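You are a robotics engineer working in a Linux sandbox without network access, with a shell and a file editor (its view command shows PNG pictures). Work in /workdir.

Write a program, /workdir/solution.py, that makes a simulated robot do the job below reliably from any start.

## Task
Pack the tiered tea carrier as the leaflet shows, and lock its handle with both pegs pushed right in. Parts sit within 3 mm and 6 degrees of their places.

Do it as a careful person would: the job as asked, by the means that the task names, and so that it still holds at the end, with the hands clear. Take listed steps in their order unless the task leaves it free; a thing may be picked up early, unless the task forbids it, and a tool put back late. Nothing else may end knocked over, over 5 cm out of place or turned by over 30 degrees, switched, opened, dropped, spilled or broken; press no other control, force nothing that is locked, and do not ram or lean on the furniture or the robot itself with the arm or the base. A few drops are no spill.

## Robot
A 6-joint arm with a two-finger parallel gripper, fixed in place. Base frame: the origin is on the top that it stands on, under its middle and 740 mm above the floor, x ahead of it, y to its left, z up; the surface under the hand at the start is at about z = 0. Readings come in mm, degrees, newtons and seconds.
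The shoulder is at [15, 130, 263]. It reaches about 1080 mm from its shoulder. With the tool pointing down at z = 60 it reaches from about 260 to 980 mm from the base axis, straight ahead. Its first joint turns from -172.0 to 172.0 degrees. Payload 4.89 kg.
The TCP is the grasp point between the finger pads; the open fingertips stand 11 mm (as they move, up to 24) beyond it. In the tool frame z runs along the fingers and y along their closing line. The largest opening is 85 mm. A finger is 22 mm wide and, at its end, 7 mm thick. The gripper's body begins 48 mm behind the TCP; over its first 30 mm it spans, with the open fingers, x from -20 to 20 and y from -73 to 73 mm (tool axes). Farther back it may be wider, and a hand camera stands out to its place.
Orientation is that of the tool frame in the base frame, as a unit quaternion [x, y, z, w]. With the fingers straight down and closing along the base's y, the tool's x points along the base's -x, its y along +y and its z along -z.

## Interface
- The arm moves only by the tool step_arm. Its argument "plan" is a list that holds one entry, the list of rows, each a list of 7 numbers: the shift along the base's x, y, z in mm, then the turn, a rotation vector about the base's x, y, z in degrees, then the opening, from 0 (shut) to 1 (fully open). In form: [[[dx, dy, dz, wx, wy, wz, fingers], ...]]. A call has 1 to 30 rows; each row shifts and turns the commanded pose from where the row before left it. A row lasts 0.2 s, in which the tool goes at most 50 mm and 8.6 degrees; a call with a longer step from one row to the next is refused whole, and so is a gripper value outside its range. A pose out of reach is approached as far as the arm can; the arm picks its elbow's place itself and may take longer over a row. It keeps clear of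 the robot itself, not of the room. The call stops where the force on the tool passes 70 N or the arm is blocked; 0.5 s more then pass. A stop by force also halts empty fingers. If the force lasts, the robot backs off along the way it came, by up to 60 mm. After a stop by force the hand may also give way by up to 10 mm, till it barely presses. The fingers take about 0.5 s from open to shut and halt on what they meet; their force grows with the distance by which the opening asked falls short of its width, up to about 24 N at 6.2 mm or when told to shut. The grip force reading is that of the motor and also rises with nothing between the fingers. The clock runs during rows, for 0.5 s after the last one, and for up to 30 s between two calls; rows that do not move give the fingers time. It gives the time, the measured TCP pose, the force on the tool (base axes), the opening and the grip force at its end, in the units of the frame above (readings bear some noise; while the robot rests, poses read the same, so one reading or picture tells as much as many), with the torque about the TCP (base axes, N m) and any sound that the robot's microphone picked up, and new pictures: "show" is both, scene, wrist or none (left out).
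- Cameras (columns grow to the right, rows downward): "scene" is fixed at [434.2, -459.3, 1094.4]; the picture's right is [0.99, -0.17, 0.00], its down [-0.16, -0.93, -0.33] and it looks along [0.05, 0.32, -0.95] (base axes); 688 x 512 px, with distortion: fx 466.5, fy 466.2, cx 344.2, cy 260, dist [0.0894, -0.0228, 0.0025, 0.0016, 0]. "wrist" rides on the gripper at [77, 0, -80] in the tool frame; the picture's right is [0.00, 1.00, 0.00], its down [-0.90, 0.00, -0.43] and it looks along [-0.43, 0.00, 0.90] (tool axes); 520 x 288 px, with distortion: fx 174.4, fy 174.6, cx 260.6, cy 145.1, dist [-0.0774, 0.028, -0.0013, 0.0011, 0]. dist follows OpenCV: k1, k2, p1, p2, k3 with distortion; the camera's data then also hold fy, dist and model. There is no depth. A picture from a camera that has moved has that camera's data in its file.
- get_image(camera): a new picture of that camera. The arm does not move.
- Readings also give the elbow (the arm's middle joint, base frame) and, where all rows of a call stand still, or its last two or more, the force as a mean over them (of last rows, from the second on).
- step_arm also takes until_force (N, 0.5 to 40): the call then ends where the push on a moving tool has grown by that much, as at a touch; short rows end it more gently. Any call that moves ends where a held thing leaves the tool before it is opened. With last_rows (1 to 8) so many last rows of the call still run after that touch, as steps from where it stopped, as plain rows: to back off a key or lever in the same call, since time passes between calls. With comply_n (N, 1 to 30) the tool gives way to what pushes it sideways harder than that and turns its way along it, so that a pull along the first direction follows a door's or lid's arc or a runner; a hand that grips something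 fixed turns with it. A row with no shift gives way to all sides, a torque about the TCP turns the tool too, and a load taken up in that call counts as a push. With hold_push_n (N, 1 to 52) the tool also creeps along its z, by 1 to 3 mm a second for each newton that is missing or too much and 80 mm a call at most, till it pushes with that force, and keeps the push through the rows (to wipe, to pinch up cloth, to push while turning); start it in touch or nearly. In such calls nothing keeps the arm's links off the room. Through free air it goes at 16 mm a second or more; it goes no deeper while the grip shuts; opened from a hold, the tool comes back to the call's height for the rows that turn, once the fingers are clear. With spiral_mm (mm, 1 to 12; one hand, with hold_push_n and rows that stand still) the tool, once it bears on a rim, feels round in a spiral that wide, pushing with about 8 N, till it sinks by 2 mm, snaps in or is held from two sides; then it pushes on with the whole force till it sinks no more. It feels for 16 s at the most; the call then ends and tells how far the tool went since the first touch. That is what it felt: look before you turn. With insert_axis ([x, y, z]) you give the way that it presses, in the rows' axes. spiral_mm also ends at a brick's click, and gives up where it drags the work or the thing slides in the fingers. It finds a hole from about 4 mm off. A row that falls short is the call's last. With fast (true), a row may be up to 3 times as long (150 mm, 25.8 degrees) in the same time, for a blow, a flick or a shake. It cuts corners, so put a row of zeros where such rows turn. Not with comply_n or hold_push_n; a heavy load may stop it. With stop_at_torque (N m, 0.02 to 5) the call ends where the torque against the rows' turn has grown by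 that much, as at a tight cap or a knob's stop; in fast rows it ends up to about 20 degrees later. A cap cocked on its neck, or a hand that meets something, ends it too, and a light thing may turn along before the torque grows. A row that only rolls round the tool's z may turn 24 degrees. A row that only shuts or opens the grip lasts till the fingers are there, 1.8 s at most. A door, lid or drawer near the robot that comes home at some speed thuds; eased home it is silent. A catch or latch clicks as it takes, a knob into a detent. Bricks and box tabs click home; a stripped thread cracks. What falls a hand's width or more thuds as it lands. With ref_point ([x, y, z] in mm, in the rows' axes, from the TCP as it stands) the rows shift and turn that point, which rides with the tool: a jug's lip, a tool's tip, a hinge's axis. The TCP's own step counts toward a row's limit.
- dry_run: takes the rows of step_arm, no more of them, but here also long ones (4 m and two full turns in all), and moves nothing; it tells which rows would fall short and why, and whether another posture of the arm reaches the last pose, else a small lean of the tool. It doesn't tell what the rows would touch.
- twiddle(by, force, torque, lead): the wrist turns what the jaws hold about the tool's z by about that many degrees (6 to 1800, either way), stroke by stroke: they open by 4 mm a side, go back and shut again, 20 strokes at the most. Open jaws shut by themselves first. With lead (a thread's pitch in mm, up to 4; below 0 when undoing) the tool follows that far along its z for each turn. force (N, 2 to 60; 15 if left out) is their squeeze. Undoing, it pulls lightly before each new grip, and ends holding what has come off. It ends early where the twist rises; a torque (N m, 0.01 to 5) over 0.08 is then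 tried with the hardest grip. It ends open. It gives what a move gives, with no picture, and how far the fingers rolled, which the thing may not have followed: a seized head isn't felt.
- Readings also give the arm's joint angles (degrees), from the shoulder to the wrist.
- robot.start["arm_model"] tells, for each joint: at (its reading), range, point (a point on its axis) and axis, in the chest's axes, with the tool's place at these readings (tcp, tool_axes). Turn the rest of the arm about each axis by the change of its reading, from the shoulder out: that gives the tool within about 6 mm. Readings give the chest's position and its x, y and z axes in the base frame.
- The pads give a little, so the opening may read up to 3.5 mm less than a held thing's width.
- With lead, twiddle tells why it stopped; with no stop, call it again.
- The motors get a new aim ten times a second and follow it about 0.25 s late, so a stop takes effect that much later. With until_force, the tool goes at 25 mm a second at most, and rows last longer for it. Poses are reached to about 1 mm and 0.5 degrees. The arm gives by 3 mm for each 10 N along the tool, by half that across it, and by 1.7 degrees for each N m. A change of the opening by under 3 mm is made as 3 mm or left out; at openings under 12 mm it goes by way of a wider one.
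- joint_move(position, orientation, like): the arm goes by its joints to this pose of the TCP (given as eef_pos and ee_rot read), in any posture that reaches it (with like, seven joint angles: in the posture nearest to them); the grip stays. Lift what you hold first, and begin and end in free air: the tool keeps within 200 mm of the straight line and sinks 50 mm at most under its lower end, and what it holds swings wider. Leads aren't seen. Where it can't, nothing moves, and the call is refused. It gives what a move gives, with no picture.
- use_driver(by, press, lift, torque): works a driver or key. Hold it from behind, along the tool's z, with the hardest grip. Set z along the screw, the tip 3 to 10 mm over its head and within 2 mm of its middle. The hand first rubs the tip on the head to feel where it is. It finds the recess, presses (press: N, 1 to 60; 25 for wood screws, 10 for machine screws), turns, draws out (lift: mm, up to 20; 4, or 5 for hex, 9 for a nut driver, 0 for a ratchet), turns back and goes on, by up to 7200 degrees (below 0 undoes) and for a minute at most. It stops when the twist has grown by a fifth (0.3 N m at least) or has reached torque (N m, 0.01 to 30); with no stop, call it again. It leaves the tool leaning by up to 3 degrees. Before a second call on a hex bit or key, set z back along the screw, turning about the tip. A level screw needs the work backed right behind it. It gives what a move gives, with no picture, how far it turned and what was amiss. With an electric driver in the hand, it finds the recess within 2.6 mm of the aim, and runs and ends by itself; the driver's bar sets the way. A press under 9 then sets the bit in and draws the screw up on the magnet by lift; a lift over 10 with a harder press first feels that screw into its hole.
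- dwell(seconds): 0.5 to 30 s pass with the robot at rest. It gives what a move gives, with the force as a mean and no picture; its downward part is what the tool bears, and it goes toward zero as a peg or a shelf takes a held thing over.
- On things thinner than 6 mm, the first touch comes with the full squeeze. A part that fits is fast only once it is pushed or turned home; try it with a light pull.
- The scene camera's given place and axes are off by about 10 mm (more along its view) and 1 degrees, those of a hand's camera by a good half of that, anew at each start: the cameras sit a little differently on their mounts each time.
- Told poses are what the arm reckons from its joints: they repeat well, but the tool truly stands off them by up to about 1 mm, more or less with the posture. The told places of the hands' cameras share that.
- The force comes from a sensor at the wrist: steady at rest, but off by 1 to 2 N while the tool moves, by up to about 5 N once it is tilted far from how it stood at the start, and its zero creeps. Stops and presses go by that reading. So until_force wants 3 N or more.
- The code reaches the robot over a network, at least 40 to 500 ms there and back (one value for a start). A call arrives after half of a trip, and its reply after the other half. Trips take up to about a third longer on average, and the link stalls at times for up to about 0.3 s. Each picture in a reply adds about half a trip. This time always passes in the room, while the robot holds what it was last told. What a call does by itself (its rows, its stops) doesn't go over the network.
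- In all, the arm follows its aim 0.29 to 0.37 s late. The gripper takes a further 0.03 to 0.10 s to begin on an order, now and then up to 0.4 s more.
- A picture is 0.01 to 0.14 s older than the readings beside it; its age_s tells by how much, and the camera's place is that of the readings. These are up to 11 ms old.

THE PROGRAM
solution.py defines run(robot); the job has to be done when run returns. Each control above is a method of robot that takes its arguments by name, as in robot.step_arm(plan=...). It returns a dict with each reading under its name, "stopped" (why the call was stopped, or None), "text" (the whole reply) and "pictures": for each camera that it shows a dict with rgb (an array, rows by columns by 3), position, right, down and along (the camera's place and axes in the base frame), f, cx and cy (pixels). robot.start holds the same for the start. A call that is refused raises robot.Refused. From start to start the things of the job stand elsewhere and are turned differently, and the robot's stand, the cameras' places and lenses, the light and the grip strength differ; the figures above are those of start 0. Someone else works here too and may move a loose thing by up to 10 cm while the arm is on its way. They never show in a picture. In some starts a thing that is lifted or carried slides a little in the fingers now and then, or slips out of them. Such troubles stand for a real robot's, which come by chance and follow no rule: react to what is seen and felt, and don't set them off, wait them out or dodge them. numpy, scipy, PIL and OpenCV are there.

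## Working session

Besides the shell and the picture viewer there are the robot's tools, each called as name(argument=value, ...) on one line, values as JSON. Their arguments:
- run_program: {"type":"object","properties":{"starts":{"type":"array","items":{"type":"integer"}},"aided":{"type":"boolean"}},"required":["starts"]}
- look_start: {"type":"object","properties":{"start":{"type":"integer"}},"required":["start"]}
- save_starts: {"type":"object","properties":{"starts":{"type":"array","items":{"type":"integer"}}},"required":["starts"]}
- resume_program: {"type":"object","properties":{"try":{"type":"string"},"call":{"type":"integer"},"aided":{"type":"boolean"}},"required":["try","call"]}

Start 0 reads:
time_s: 0.0
eef_pos: [563.5, 315.5, 310.5]
ee_rot: [-0.001, 1.0, 0.0, 0.001]
wrist_force: [0.0, 0.0, 0.0]
torque: [0.0, 0.0, 0.0]
opening: 85.2
grasp_force: 0.0
joint angles: [19.0, 14.4, 0.0, 93.7, 108.3, 90.0, 19.0]
elbow: [158.0, 40.7, 674.9]
chest position: [-0.0, -0.1, 263.2]
chest axes: [[1.0, 0.0, 0.0], [0.0, 1.0, 0.0], [0.0, 0.0, 1.0]]
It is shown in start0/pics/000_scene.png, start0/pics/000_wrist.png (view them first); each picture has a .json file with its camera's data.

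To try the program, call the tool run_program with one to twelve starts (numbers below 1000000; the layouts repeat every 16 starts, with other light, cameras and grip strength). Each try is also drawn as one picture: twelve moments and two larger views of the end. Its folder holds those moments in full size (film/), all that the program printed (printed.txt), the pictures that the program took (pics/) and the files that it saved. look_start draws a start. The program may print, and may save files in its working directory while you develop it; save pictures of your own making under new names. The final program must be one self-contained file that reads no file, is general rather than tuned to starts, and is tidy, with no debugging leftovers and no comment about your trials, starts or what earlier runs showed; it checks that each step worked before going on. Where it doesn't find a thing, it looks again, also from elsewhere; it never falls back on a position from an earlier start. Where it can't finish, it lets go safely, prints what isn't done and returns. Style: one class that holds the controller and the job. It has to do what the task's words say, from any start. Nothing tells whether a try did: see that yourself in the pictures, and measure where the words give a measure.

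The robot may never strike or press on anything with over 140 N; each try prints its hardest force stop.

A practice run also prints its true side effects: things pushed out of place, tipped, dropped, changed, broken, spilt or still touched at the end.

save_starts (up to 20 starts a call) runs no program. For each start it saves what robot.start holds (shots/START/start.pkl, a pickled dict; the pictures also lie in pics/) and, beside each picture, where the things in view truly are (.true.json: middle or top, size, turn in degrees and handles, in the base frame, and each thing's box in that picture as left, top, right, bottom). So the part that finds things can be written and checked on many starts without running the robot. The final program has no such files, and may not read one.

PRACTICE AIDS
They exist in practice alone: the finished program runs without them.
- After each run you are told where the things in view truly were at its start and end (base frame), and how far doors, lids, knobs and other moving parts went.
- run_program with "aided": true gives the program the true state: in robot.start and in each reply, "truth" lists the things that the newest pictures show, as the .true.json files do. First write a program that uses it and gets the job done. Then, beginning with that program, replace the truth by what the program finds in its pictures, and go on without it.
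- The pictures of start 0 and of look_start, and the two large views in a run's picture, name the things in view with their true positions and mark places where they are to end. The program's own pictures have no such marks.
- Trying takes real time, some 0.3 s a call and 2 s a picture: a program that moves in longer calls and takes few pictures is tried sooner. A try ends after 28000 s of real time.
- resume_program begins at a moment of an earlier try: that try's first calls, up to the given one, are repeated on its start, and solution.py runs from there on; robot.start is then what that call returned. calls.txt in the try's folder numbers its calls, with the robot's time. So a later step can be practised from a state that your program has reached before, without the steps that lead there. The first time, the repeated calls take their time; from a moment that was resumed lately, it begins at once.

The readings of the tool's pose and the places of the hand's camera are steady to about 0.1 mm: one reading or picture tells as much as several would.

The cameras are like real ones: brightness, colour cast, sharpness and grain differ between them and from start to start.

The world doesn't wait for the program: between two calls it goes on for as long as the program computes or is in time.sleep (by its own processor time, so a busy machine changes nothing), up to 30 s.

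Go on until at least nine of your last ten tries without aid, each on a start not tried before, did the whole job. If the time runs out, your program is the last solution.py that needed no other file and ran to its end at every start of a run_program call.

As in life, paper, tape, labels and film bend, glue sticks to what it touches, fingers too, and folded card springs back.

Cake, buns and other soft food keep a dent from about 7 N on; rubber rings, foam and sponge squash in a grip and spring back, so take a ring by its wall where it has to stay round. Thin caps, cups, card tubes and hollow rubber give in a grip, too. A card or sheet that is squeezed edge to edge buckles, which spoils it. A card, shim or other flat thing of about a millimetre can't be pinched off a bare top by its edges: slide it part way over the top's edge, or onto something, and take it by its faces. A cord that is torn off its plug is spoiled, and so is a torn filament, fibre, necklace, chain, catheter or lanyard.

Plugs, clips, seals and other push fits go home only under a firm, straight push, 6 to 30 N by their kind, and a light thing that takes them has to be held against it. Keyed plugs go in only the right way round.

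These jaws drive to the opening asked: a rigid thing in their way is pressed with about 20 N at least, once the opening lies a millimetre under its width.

```bash
cd /workdir; ls -laR . | head -50; for f in start0/pics/*.json; do echo $f; cat $f; echo; done; nproc; free -g; python3 -c "import cv2, scipy, numpy; print(cv2.__version__, scipy.__version__, numpy.__version__)"
```

```text
.:
total 16
drwxr-xr-x  4 agent agent 4096 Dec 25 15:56 .
drwxr-xr-x 22 root  root  4096 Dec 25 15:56 ..
drwxr-xr-x  2 agent agent 4096 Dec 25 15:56 pics
drwxr-xr-x  3 agent agent 4096 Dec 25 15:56 start0

./pics:
total 8
drwxr-xr-x 2 agent agent 4096 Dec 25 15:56 .
drwxr-xr-x 4 agent agent 4096 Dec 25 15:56 ..

./start0:
total 12
drwxr-xr-x 3 agent agent 4096 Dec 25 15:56 .
drwxr-xr-x 4 agent agent 4096 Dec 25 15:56 ..
drwxr-xr-x 2 agent agent 4096 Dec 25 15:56 pics

./start0/pics:
total 668
drwxr-xr-x 2 agent agent   4096 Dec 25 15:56 .
drwxr-xr-x 3 agent agent   4096 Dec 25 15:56 ..
-rw-r--r-- 1 agent agent    275 Jan  1  1970 000_scene.json
-rw-r--r-- 1 agent agent 471267 Jan  1  1970 000_scene.png
-rw-r--r-- 1 agent agent    270 Jan  1  1970 000_wrist.json
-rw-r--r-- 1 agent agent 189220 Jan  1  1970 000_wrist.png
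start0/pics/000_scene.json
{"position": [434.2, -459.3, 1094.4], "right": [0.9857, -0.1684, 0.0], "down": [-0.1592, -0.9319, -0.3259], "along": [0.0549, 0.3213, -0.9454], "f": 466.5, "cx": 344.2, "cy": 260.0, "fy": 466.2, "dist": [0.0894, -0.0228, 0.0025, 0.0016, 0], "model": "radial", "age_s": 0.118}
start0/pics/000_wrist.json
{"position": [486.5, 314.0, 390.1], "right": [-0.0022, 1.0, -0.0001], "down": [0.9025, 0.002, 0.4306], "along": [0.4306, 0.0009, -0.9025], "f": 174.4, "cx": 260.6, "cy": 145.1, "fy": 174.6, "dist": [-0.0774, 0.028, -0.0013, 0.0011, 0], "model": "radial", "age_s": 0.103}
2
               total        used        free      shared  buff/cache   available
Mem:               3           0           3           0           0           3
Swap:              0           0           0
4.12.0 1.16.1 2.3.5
```

View /workdir/start0/pics/000_scene.png

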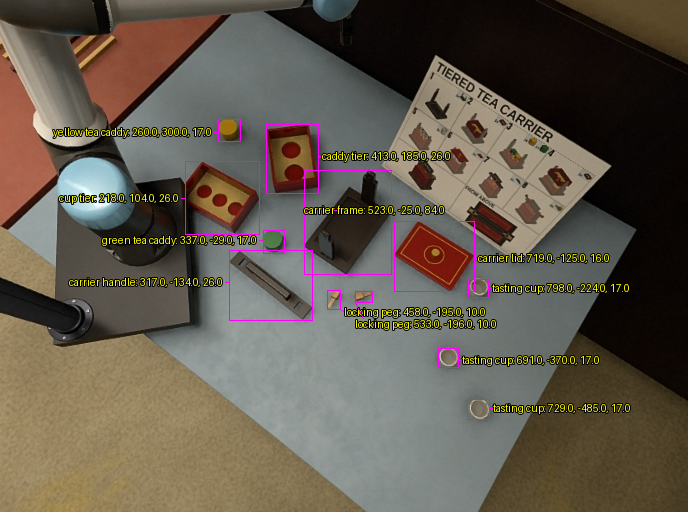

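View /workdir/start0/pics/000_wrist.png

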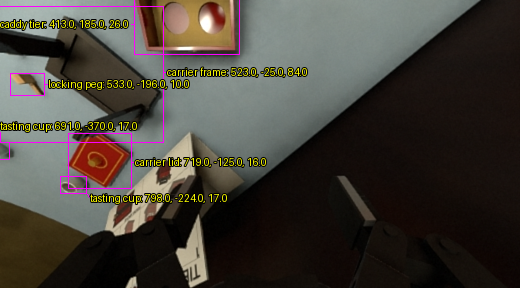

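save_starts(starts=[0,1,2,3,4,5,6,7,8,9,10,11,12,13,14,15])

```text
shots/0: start.pkl, pics/000_scene.true.json, pics/000_wrist.true.json
shots/1: start.pkl, pics/000_scene.true.json, pics/000_wrist.true.json
shots/2: start.pkl, pics/000_scene.true.json, pics/000_wrist.true.json
shots/3: start.pkl, pics/000_scene.true.json, pics/000_wrist.true.json
shots/4: start.pkl, pics/000_scene.true.json, pics/000_wrist.true.json
shots/5: start.pkl, pics/000_scene.true.json, pics/000_wrist.true.json
shots/6: start.pkl, pics/000_scene.true.json, pics/000_wrist.true.json
shots/7: start.pkl, pics/000_scene.true.json, pics/000_wrist.true.json
shots/8: start.pkl, pics/000_scene.true.json, pics/000_wrist.true.json
shots/9: start.pkl, pics/000_scene.true.json, pics/000_wrist.true.json
shots/10: start.pkl, pics/000_scene.true.json, pics/000_wrist.true.json
shots/11: start.pkl, pics/000_scene.true.json, pics/000_wrist.true.json
shots/12: start.pkl, pics/000_scene.true.json, pics/000_wrist.true.json
shots/13: start.pkl, pics/000_scene.true.json, pics/000_wrist.true.json
shots/14: start.pkl, pics/000_scene.true.json, pics/000_wrist.true.json
shots/15: start.pkl, pics/000_scene.true.json, pics/000_wrist.true.json
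```

```bash
cd /workdir; ls -R shots/0; cat shots/0/pics/000_scene.true.json; echo; python3 -c "
import pickle
d=pickle.load(open('shots/0/start.pkl','rb'))
for k,v in d.items():
    if k=='pictures':
        for c,p in v.items():
            print(c,{kk:(vv if kk!='rgb' else vv.shape) for kk,vv in p.items()})
    else: print(k,v)
"
```

```text
shots/0:
pics
start.pkl

shots/0/pics:
000_scene.json
000_scene.png
000_scene.true.json
000_wrist.json
000_wrist.png
000_wrist.true.json
{"time_s": 0.0, "things": [{"name": "carrier frame", "centre": [523.0, -25.0, 84.0], "size": [194.0, 126.0, 168.0], "yaw": 46.0, "tilt": 0, "foot_top_z": [0.0, 168.0], "box": [304, 170, 391, 274]}, {"name": "caddy tier", "centre": [413.0, 185.0, 26.0], "size": [160.0, 110.0, 51.0], "yaw": -90.0, "tilt": 0, "foot_top_z": [0.0, 51.0], "box": [266, 124, 318, 193]}, {"name": "green tea caddy", "centre": [337.0, -29.0, 17.0], "size": [48.0, 48.0, 33.0], "yaw": -76.0, "tilt": 0, "foot_top_z": [0.0, 33.0], "box": [263, 230, 284, 253]}, {"name": "yellow tea caddy", "centre": [260.0, 300.0, 17.0], "size": [48.0, 48.0, 33.0], "yaw": 5.0, "tilt": 0, "foot_top_z": [0.0, 33.0], "box": [218, 119, 240, 141]}, {"name": "cup tier", "centre": [218.0, 104.0, 26.0], "size": [160.0, 110.0, 51.0], "yaw": -40.0, "tilt": 0, "foot_top_z": [0.0, 51.0], "box": [185, 161, 259, 234]}, {"name": "tasting cup", "centre": [729.0, -485.0, 17.0], "size": [40.0, 39.0, 33.0], "yaw": 174.0, "tilt": 0, "foot_top_z": [0.0, 33.0], "box": [467, 399, 489, 419]}, {"name": "tasting cup", "centre": [691.0, -370.0, 17.0], "size": [40.0, 39.0, 33.0], "yaw": -95.0, "tilt": 0, "foot_top_z": [0.0, 33.0], "box": [438, 348, 458, 367]}, {"name": "tasting cup", "centre": [798.0, -224.0, 17.0], "size": [40.0, 39.0, 33.0], "yaw": 94.0, "tilt": 0, "foot_top_z":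 [0.0, 33.0], "box": [468, 279, 488, 297]}, {"name": "carrier lid", "centre": [719.0, -125.0, 16.0], "size": [160.0, 110.0, 31.0], "yaw": 136.0, "tilt": 0, "foot_top_z": [0.0, 31.0], "box": [394, 221, 474, 291]}, {"name": "carrier handle", "centre": [317.0, -134.0, 26.0], "size": [228.0, 36.0, 52.0], "yaw": 133.0, "tilt": 0, "foot_top_z": [0.0, 52.0], "box": [229, 250, 312, 320]}, {"name": "locking peg", "centre": [458.0, -195.0, 10.0], "size": [43.0, 16.0, 20.0], "yaw": 52.0, "tilt": 0, "foot_top_z": [0.0, 20.0], "box": [327, 290, 340, 309]}, {"name": "locking peg", "centre": [533.0, -196.0, 10.0], "size": [43.0, 16.0, 20.0], "yaw": -171.0, "tilt": 0, "foot_top_z": [0.0, 20.0], "box": [355, 291, 372, 302]}]}
stopped None
text time_s: 0.0
eef_pos: [563.5, 315.5, 310.5]
ee_rot: [-0.001, 1.0, 0.0, 0.001]
wrist_force: [0.0, 0.0, 0.0]
torque: [0.0, 0.0, 0.0]
opening: 85.2
grasp_force: 0.0
joint angles: [19.0, 14.4, 0.0, 93.7, 108.3, 90.0, 19.0]
elbow: [158.0, 40.7, 674.9]
chest position: [-0.0, -0.1, 263.2]
chest axes: [[1.0, 0.0, 0.0], [0.0, 1.0, 0.0], [0.0, 0.0, 1.0]]
time_s 0.0
eef_pos [563.5, 315.5, 310.5]
ee_rot [-0.001, 1.0, 0.0, 0.001]
wrist_force [0.0, 0.0, 0.0]
torque [0.0, 0.0, 0.0]
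opening 85.2
grasp_force 0.0
joint angles [19.0, 14.4, 0.0, 93.7, 108.3, 90.0, 19.0]
elbow [158.0, 40.7, 674.9]
chest position [-0.0, -0.1, 263.2]
chest axes [[1.0, 0.0, 0.0], [0.0, 1.0, 0.0], [0.0, 0.0, 1.0]]
scene {'position': array([ 434.2, -459.3, 1094.4]), 'right': array([ 0.9857, -0.1684,  0.    ]), 'down': array([-0.1592, -0.9319, -0.3259]), 'along': array([ 0.0549,  0.3213, -0.9454]), 'f': 466.5, 'cx': 344.2, 'cy': 260.0, 'fy': 466.2, 'dist': array([ 0.0894, -0.0228,  0.0025,  0.0016,  0.    ]), 'model': 'radial', 'age_s': 0.118, 'rgb': (512, 688, 3)}
wrist {'position': array([486.5, 314. , 390.1]), 'right': array([-2.2e-03,  1.0e+00, -1.0e-04]), 'down': array([0.9025, 0.002 , 0.4306]), 'along': array([ 4.306e-01,  9.000e-04, -9.025e-01]), 'f': 174.4, 'cx': 260.6, 'cy': 145.1, 'fy': 174.6, 'dist': array([-0.0774,  0.028 , -0.0013,  0.0011,  0.    ]), 'model': 'radial', 'age_s': 0.103, 'rgb': (288, 520, 3)}
arm_model {'at': [19.04, 14.43, 0.0, 93.74, 108.28, 90.04, 18.97], 'range': [[-170.0, 170.0], [-95.0, 112.0], [0.0, 0.0], [2.0, 164.0], [-66.0, 273.0], [-170.0, 170.0], [-175.0, 175.0]], 'point': [[60.0, 0.0, 0.0], [15.0, 130.4, 0.0], [15.0, 130.4, 0.0], [157.8, 41.2, 411.6], [509.9, 162.7, 289.4], [468.4, 282.7, 289.4], [563.2, 315.4, 189.6]], 'axis': [[0.0, 0.0, 1.0], [-0.3263, 0.9453, 0.0], [0.0, 0.0, 0.0], [-0.3263, 0.9453, 0.0], [0.3263, -0.9453, 0.0], [-0.9453, -0.3263, -0.002], [0.0021, 0.0, -1.0]], 'slides': [False, False, False, False, False, False, False], 'tcp': [563.5, 315.4, 47.6], 'tool_axes': [[-1.0, -0.0014, -0.0021], [-0.0013, 1.0, 0.0], [0.0021, 0.0, -1.0]]}
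```

```bash
cd /workdir; mkdir -p v; python3 -c "
import cv2,numpy as np
for g in range(4):
    ims=[cv2.imread(f'shots/{g*4+i}/pics/000_scene.png') for i in range(4)]
    print([i.shape for i in ims])
    cv2.imwrite(f'v/sc{g}.png',np.vstack([np.hstack(ims[:2]),np.hstack(ims[2:])]))
im=cv2.imread('shots/0/pics/000_scene.png')
cv2.imwrite('v/leaf0.png',cv2.resize(im[40:270,370:620],None,fx=5,fy=5,interpolation=cv2.INTER_CUBIC))
"
python3 -c "
import json,pickle
for s in range(16):
    t=json.load(open(f'/workdir/shots/{s}/pics/000_scene.true.json'))
    d=pickle.load(open(f'/workdir/shots/{s}/start.pkl','rb'))
    print(s,d['eef_pos'],d['ee_rot'],d['pictures']['scene']['position'],d['pictures']['scene']['f'],d['pictures']['wrist']['f'],d['chest position'])
    for x in t['things']: print('   ',x['name'],x['centre'],x['size'],x['yaw'])
" | head -120
```

```text
[(512, 688, 3), (512, 688, 3), (512, 688, 3), (512, 688, 3)]
[(512, 688, 3), (512, 688, 3), (512, 688, 3), (512, 688, 3)]
[(512, 688, 3), (512, 688, 3), (512, 688, 3), (512, 688, 3)]
[(512, 688, 3), (512, 688, 3), (512, 688, 3), (512, 688, 3)]
0 [563.5, 315.5, 310.5] [-0.001, 1.0, 0.0, 0.001] [ 434.2 -459.3 1094.4] 466.5 174.4 [-0.0, -0.1, 263.2]
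    carrier frame [523.0, -25.0, 84.0] [194.0, 126.0, 168.0] 46.0
    caddy tier [413.0, 185.0, 26.0] [160.0, 110.0, 51.0] -90.0
    green tea caddy [337.0, -29.0, 17.0] [48.0, 48.0, 33.0] -76.0
    yellow tea caddy [260.0, 300.0, 17.0] [48.0, 48.0, 33.0] 5.0
    cup tier [218.0, 104.0, 26.0] [160.0, 110.0, 51.0] -40.0
    tasting cup [729.0, -485.0, 17.0] [40.0, 39.0, 33.0] 174.0
    tasting cup [691.0, -370.0, 17.0] [40.0, 39.0, 33.0] -95.0
    tasting cup [798.0, -224.0, 17.0] [40.0, 39.0, 33.0] 94.0
    carrier lid [719.0, -125.0, 16.0] [160.0, 110.0, 31.0] 136.0
    carrier handle [317.0, -134.0, 26.0] [228.0, 36.0, 52.0] 133.0
    locking peg [458.0, -195.0, 10.0] [43.0, 16.0, 20.0] 52.0
    locking peg [533.0, -196.0, 10.0] [43.0, 16.0, 20.0] -171.0
1 [447.6, 268.0, 306.7] [0.0, 1.0, 0.0, 0.0] [ 496.    37.6 1159.7] 510.9 174.4 [-0.1, -0.0, 262.8]
    carrier frame [527.0, 391.0, 84.0] [194.0, 126.0, 168.0] 30.0
    caddy tier [240.0, 387.0, 26.0] [160.0, 110.0, 51.0] 86.0
    green tea caddy [-42.0, 260.0, 17.0] [48.0, 48.0, 33.0] 19.0
    yellow tea caddy [30.0, 341.0, 17.0] [48.0, 48.0, 33.0] -3.0
    cup tier [157.0, 185.0, 26.0] [160.0, 110.0, 51.0] -25.0
    tasting cup [773.0, 337.0, 17.0] [40.0, 39.0, 33.0] -111.0
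    tasting cup [925.0, 361.0, 17.0] [40.0, 39.0, 33.0] -128.0
    tasting cup [825.0, 417.0, 17.0] [40.0, 39.0, 33.0] 147.0
    carrier lid [689.0, 97.0, 16.0] [160.0, 110.0, 31.0] -67.0
    carrier handle [420.0, 154.0, 26.0] [228.0, 36.0, 52.0] -149.0
    locking peg [704.0, 324.0, 10.0] [43.0, 16.0, 20.0] -111.0
    locking peg [710.0, 247.0, 10.0] [43.0, 16.0, 20.0] -103.0
2 [575.9, -106.4, 271.8] [-0.002, 1.0, 0.002, -0.001] [  448.  -1035.9  1119.4] 681.0 174.4 [0.0, -0.1, 263.0]
    carrier frame [526.0, -50.0, 84.0] [194.0, 126.0, 168.0] 37.0
    caddy tier [454.0, 126.0, 26.0] [160.0, 110.0, 51.0] -149.0
    green tea caddy [168.0, 248.0, 17.0] [48.0, 48.0, 33.0] 143.0
    yellow tea caddy [416.0, 263.0, 17.0] [48.0, 48.0, 33.0] -148.0
    cup tier [234.0, -16.0, 26.0] [160.0, 110.0, 51.0] -41.0
    tasting cup [624.0, -353.0, 17.0] [40.0, 39.0, 33.0] 40.0
    tasting cup [749.0, -434.0, 17.0] [40.0, 39.0, 33.0] 125.0
    tasting cup [804.0, -327.0, 17.0] [40.0, 39.0, 33.0] 40.0
    carrier lid [755.0, -155.0, 16.0] [160.0, 110.0, 31.0] -118.0
    carrier handle [460.0, -197.0, 26.0] [228.0, 36.0, 52.0] -50.0
    locking peg [583.0, -157.0, 10.0] [43.0, 16.0, 20.0] 28.0
    locking peg [644.0, -276.0, 10.0] [43.0, 16.0, 20.0] -114.0
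    tea carrier leaflet [909.0, -5.0, 133.0] [420.0, 193.0, 265.0] -45.0
3 [270.9, 382.0, 345.9] [0.0, 1.0, 0.0, 0.0] [ 611.8 -106.7 1150. ] 550.1 174.4 [0.0, 0.1, 262.9]
    carrier frame [483.0, 305.0, 84.0] [194.0, 126.0, 168.0] 133.0
    caddy tier [251.0, 415.0, 26.0] [160.0, 110.0, 51.0] -170.0
    green tea caddy [-31.0, 213.0, 17.0] [48.0, 48.0, 33.0] -30.0
    yellow tea caddy [6.0, 314.0, 17.0] [48.0, 48.0, 33.0] -121.0
    cup tier [237.0, 195.0, 26.0] [160.0, 110.0, 51.0] -30.0
    tasting cup [677.0, 466.0, 17.0] [40.0, 39.0, 33.0] 163.0
    tasting cup [893.0, 194.0, 17.0] [40.0, 39.0, 33.0] -128.0
    tasting cup [686.0, 56.0, 17.0] [40.0, 39.0, 33.0] 2.0
    carrier lid [902.0, 412.0, 16.0] [160.0, 110.0, 31.0] 141.0
    carrier handle [524.0, 101.0, 26.0] [228.0, 36.0, 52.0] -5.0
    locking peg [719.0, 378.0, 10.0] [43.0, 16.0, 20.0] -27.0
    locking peg [813.0, 231.0, 10.0] [43.0, 16.0, 20.0] 99.0
4 [511.7, -203.4, 349.1] [0.0, 1.0, 0.0, 0.0] [ 430.3 -382.5 1193.2] 453.1 174.4 [0.1, -0.1, 263.0]
    carrier frame [543.0, 62.0, 84.0] [194.0, 126.0, 168.0] 145.0
    caddy tier [351.0, 172.0, 26.0] [160.0, 110.0, 51.0] -109.0
    green tea caddy [231.0, 262.0, 17.0] [48.0, 48.0, 33.0] -46.0
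    yellow tea caddy [196.0, 378.0, 17.0] [48.0, 48.0, 33.0] -78.0
    cup tier [248.0, -25.0, 26.0] [160.0, 110.0, 51.0] -29.0
    tasting cup [639.0, -411.0, 17.0] [40.0, 39.0, 33.0] -139.0
    tasting cup [766.0, -393.0, 17.0] [40.0, 39.0, 33.0] -90.0
    tasting cup [824.0, -341.0, 17.0] [40.0, 39.0, 33.0] 43.0
    carrier lid [685.0, -106.0, 16.0] [160.0, 110.0, 31.0] 85.0
    carrier handle [389.0, -279.0, 26.0] [228.0, 36.0, 52.0] 127.0
    locking peg [554.0, -251.0, 10.0] [43.0, 16.0, 20.0] 178.0
    locking peg [617.0, -335.0, 10.0] [43.0, 16.0, 20.0] -8.0
5 [313.7, -441.5, 262.2] [0.0, 1.0, 0.0, 0.0] [ 299.5 -318.3 1175.8] 463.2 174.4 [-0.1, -0.1, 263.0]
    carrier frame [587.0, -134.0, 84.0] [194.0, 126.0, 168.0] 56.0
    caddy tier [526.0, 83.0, 26.0] [160.0, 110.0, 51.0] -37.0
    green tea caddy [398.0, 180.0, 17.0] [48.0, 48.0, 33.0] 97.0
    yellow tea caddy [317.0, 111.0, 17.0] [48.0, 48.0, 33.0] -75.0
    cup tier [318.0, -71.0, 26.0] [160.0, 110.0, 51.0] -45.0
    tasting cup [794.0, -316.0, 17.0] [40.0, 39.0, 33.0] -103.0
    tasting cup [826.0, -513.0, 17.0] [40.0, 39.0, 33.0] -115.0
    tasting cup [941.0, -426.0, 17.0] [40.0, 39.0, 33.0] -158.0
    carrier lid [623.0, -417.0, 16.0] [160.0, 110.0, 31.0] 148.0
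    carrier handle [353.0, -367.0, 26.0] [228.0, 36.0, 52.0] 145.0
    locking peg [516.0, -289.0, 10.0] [43.0, 16.0, 20.0] 34.0
    locking peg [672.0, -300.0, 10.0] [43.0, 16.0, 20.0] 138.0
6 [299.8, 310.5, 258.2] [0.0, 1.0, 0.001, 0.0] [ 783.1  -43.2 1095.7] 637.6 174.4 [-0.1, 0.0, 263.0]
    carrier frame [473.0, 367.0, 84.0] [194.0, 126.0, 168.0] 83.0
    caddy tier [244.0, 446.0, 26.0] [160.0, 110.0, 51.0] -174.0
    green tea caddy [124.0, 200.0, 17.0] [48.0, 48.0, 33.0] 142.0
    yellow tea caddy [67.0, 375.0, 17.0] [48.0, 48.0, 33.0] -99.0
    cup tier [279.0, 215.0, 26.0] [160.0, 110.0, 51.0] -14.0
    tasting cup [894.0, 280.0, 17.0] [40.0, 39.0, 33.0] 61.0
    tasting cup [949.0, 419.0, 17.0] [40.0, 39.0, 33.0] 121.0
    tasting cup [704.0, 191.0, 17.0] [40.0, 39.0, 33.0] -18.0
    carrier lid [736.0, 362.0, 16.0] [160.0, 110.0, 31.0] -156.0
    carrier handle [568.0, 154.0, 26.0] [228.0, 36.0, 52.0] 137.0
    locking peg [596.0, 395.0, 10.0] [43.0, 16.0, 20.0] -76.0
    locking peg [786.0, 241.0, 10.0] [43.0, 16.0, 20.0] -86.0
7 [228.4, -582.9, 322.0] [0.0, 1.0, -0.001, -0.001] [-287.9 -431.8 1447.9] 681.0 174.4 [0.1, 0.2, 263.0]
    carrier frame [454.0, -368.0, 84.0] [194.0, 126.0, 168.0] -161.0
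    caddy tier [466.0, -166.0, 26.0] [160.0, 110.0, 51.0] -82.0
    green tea caddy [2.0, -381.0, 17.0] [48.0, 48.0, 33.0] 154.0
    yellow tea caddy [326.0, -173.0, 17.0] [48.0, 48.0, 33.0] 177.0
    cup tier [212.0, -228.0, 26.0] [160.0, 110.0, 51.0] -87.0
    tasting cup [296.0, -954.0, 17.0] [40.0, 39.0, 33.0] 171.0
    tasting cup [105.0, -877.0, 17.0] [40.0, 39.0, 33.0] -33.0
    tasting cup [12.0, -676.0, 17.0] [40.0, 39.0, 33.0] 92.0
    carrier lid [318.0, -625.0, 16.0] [160.0, 110.0, 31.0] -7.0
    carrier handle [118.0, -459.0, 26.0] [228.0, 36.0, 52.0] -111.0
    locking peg [244.0, -510.0, 10.0] [43.0, 16.0, 20.0] 120.0
    locking peg [285.0, -738.0, 10.0] [43.0, 16.0, 20.0] 83.0
8 [262.2, 431.0, 272.7] [0.0, 1.0, 0.0, -0.001] [ 748.3  -11.  1102.1] 528.7 174.4 [-0.1, 0.0, 263.0]
    carrier frame [497.0, 329.0, 84.0] [194.0, 126.0, 168.0] -140.0
    caddy tier [210.0, 520.0, 26.0] [160.0, 110.0, 51.0] -119.0
    green tea caddy [61.0, 342.0, 17.0] [48.0, 48.0, 33.0] -7.0
    yellow tea caddy [61.0, 465.0, 17.0] [48.0, 48.0, 33.0] -73.0
    cup tier [229.0, 228.0, 26.0] [160.0, 110.0, 51.0] -23.0
    tasting cup [812.0, 146.0, 17.0] [40.0, 39.0, 33.0] -125.0
    tasting cup [880.0, 295.0, 17.0] [40.0, 39.0, 33.0] 162.0
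    tasting cup [563.0, 69.0, 17.0] [40.0, 39.0, 33.0] -153.0
    carrier lid [718.0, 331.0, 16.0] [160.0, 110.0, 31.0] -93.0
    carrier handle [391.0, 74.0, 26.0] [228.0, 36.0, 52.0] 12.0
    locking peg [624.0, 191.0, 10.0] [43.0, 16.0, 20.0] -174.0
    locking peg [736.0, 133.0, 10.0] [43.0, 16.0, 20.0] -61.0
9 [512.9, 62.0, 364.1] [0.0, 1.0, 0.0, 0.0] [ 586.5 -719.1 1448.4] 681.0 174.4 [-0.2, -0.1, 263.2]
    carrier frame [701.0, -173.0, 84.0] [194.0, 126.0, 168.0] -54.0Exception ignored on flushing sys.stdout:
BrokenPipeError: [Errno 32] Broken pipe
```

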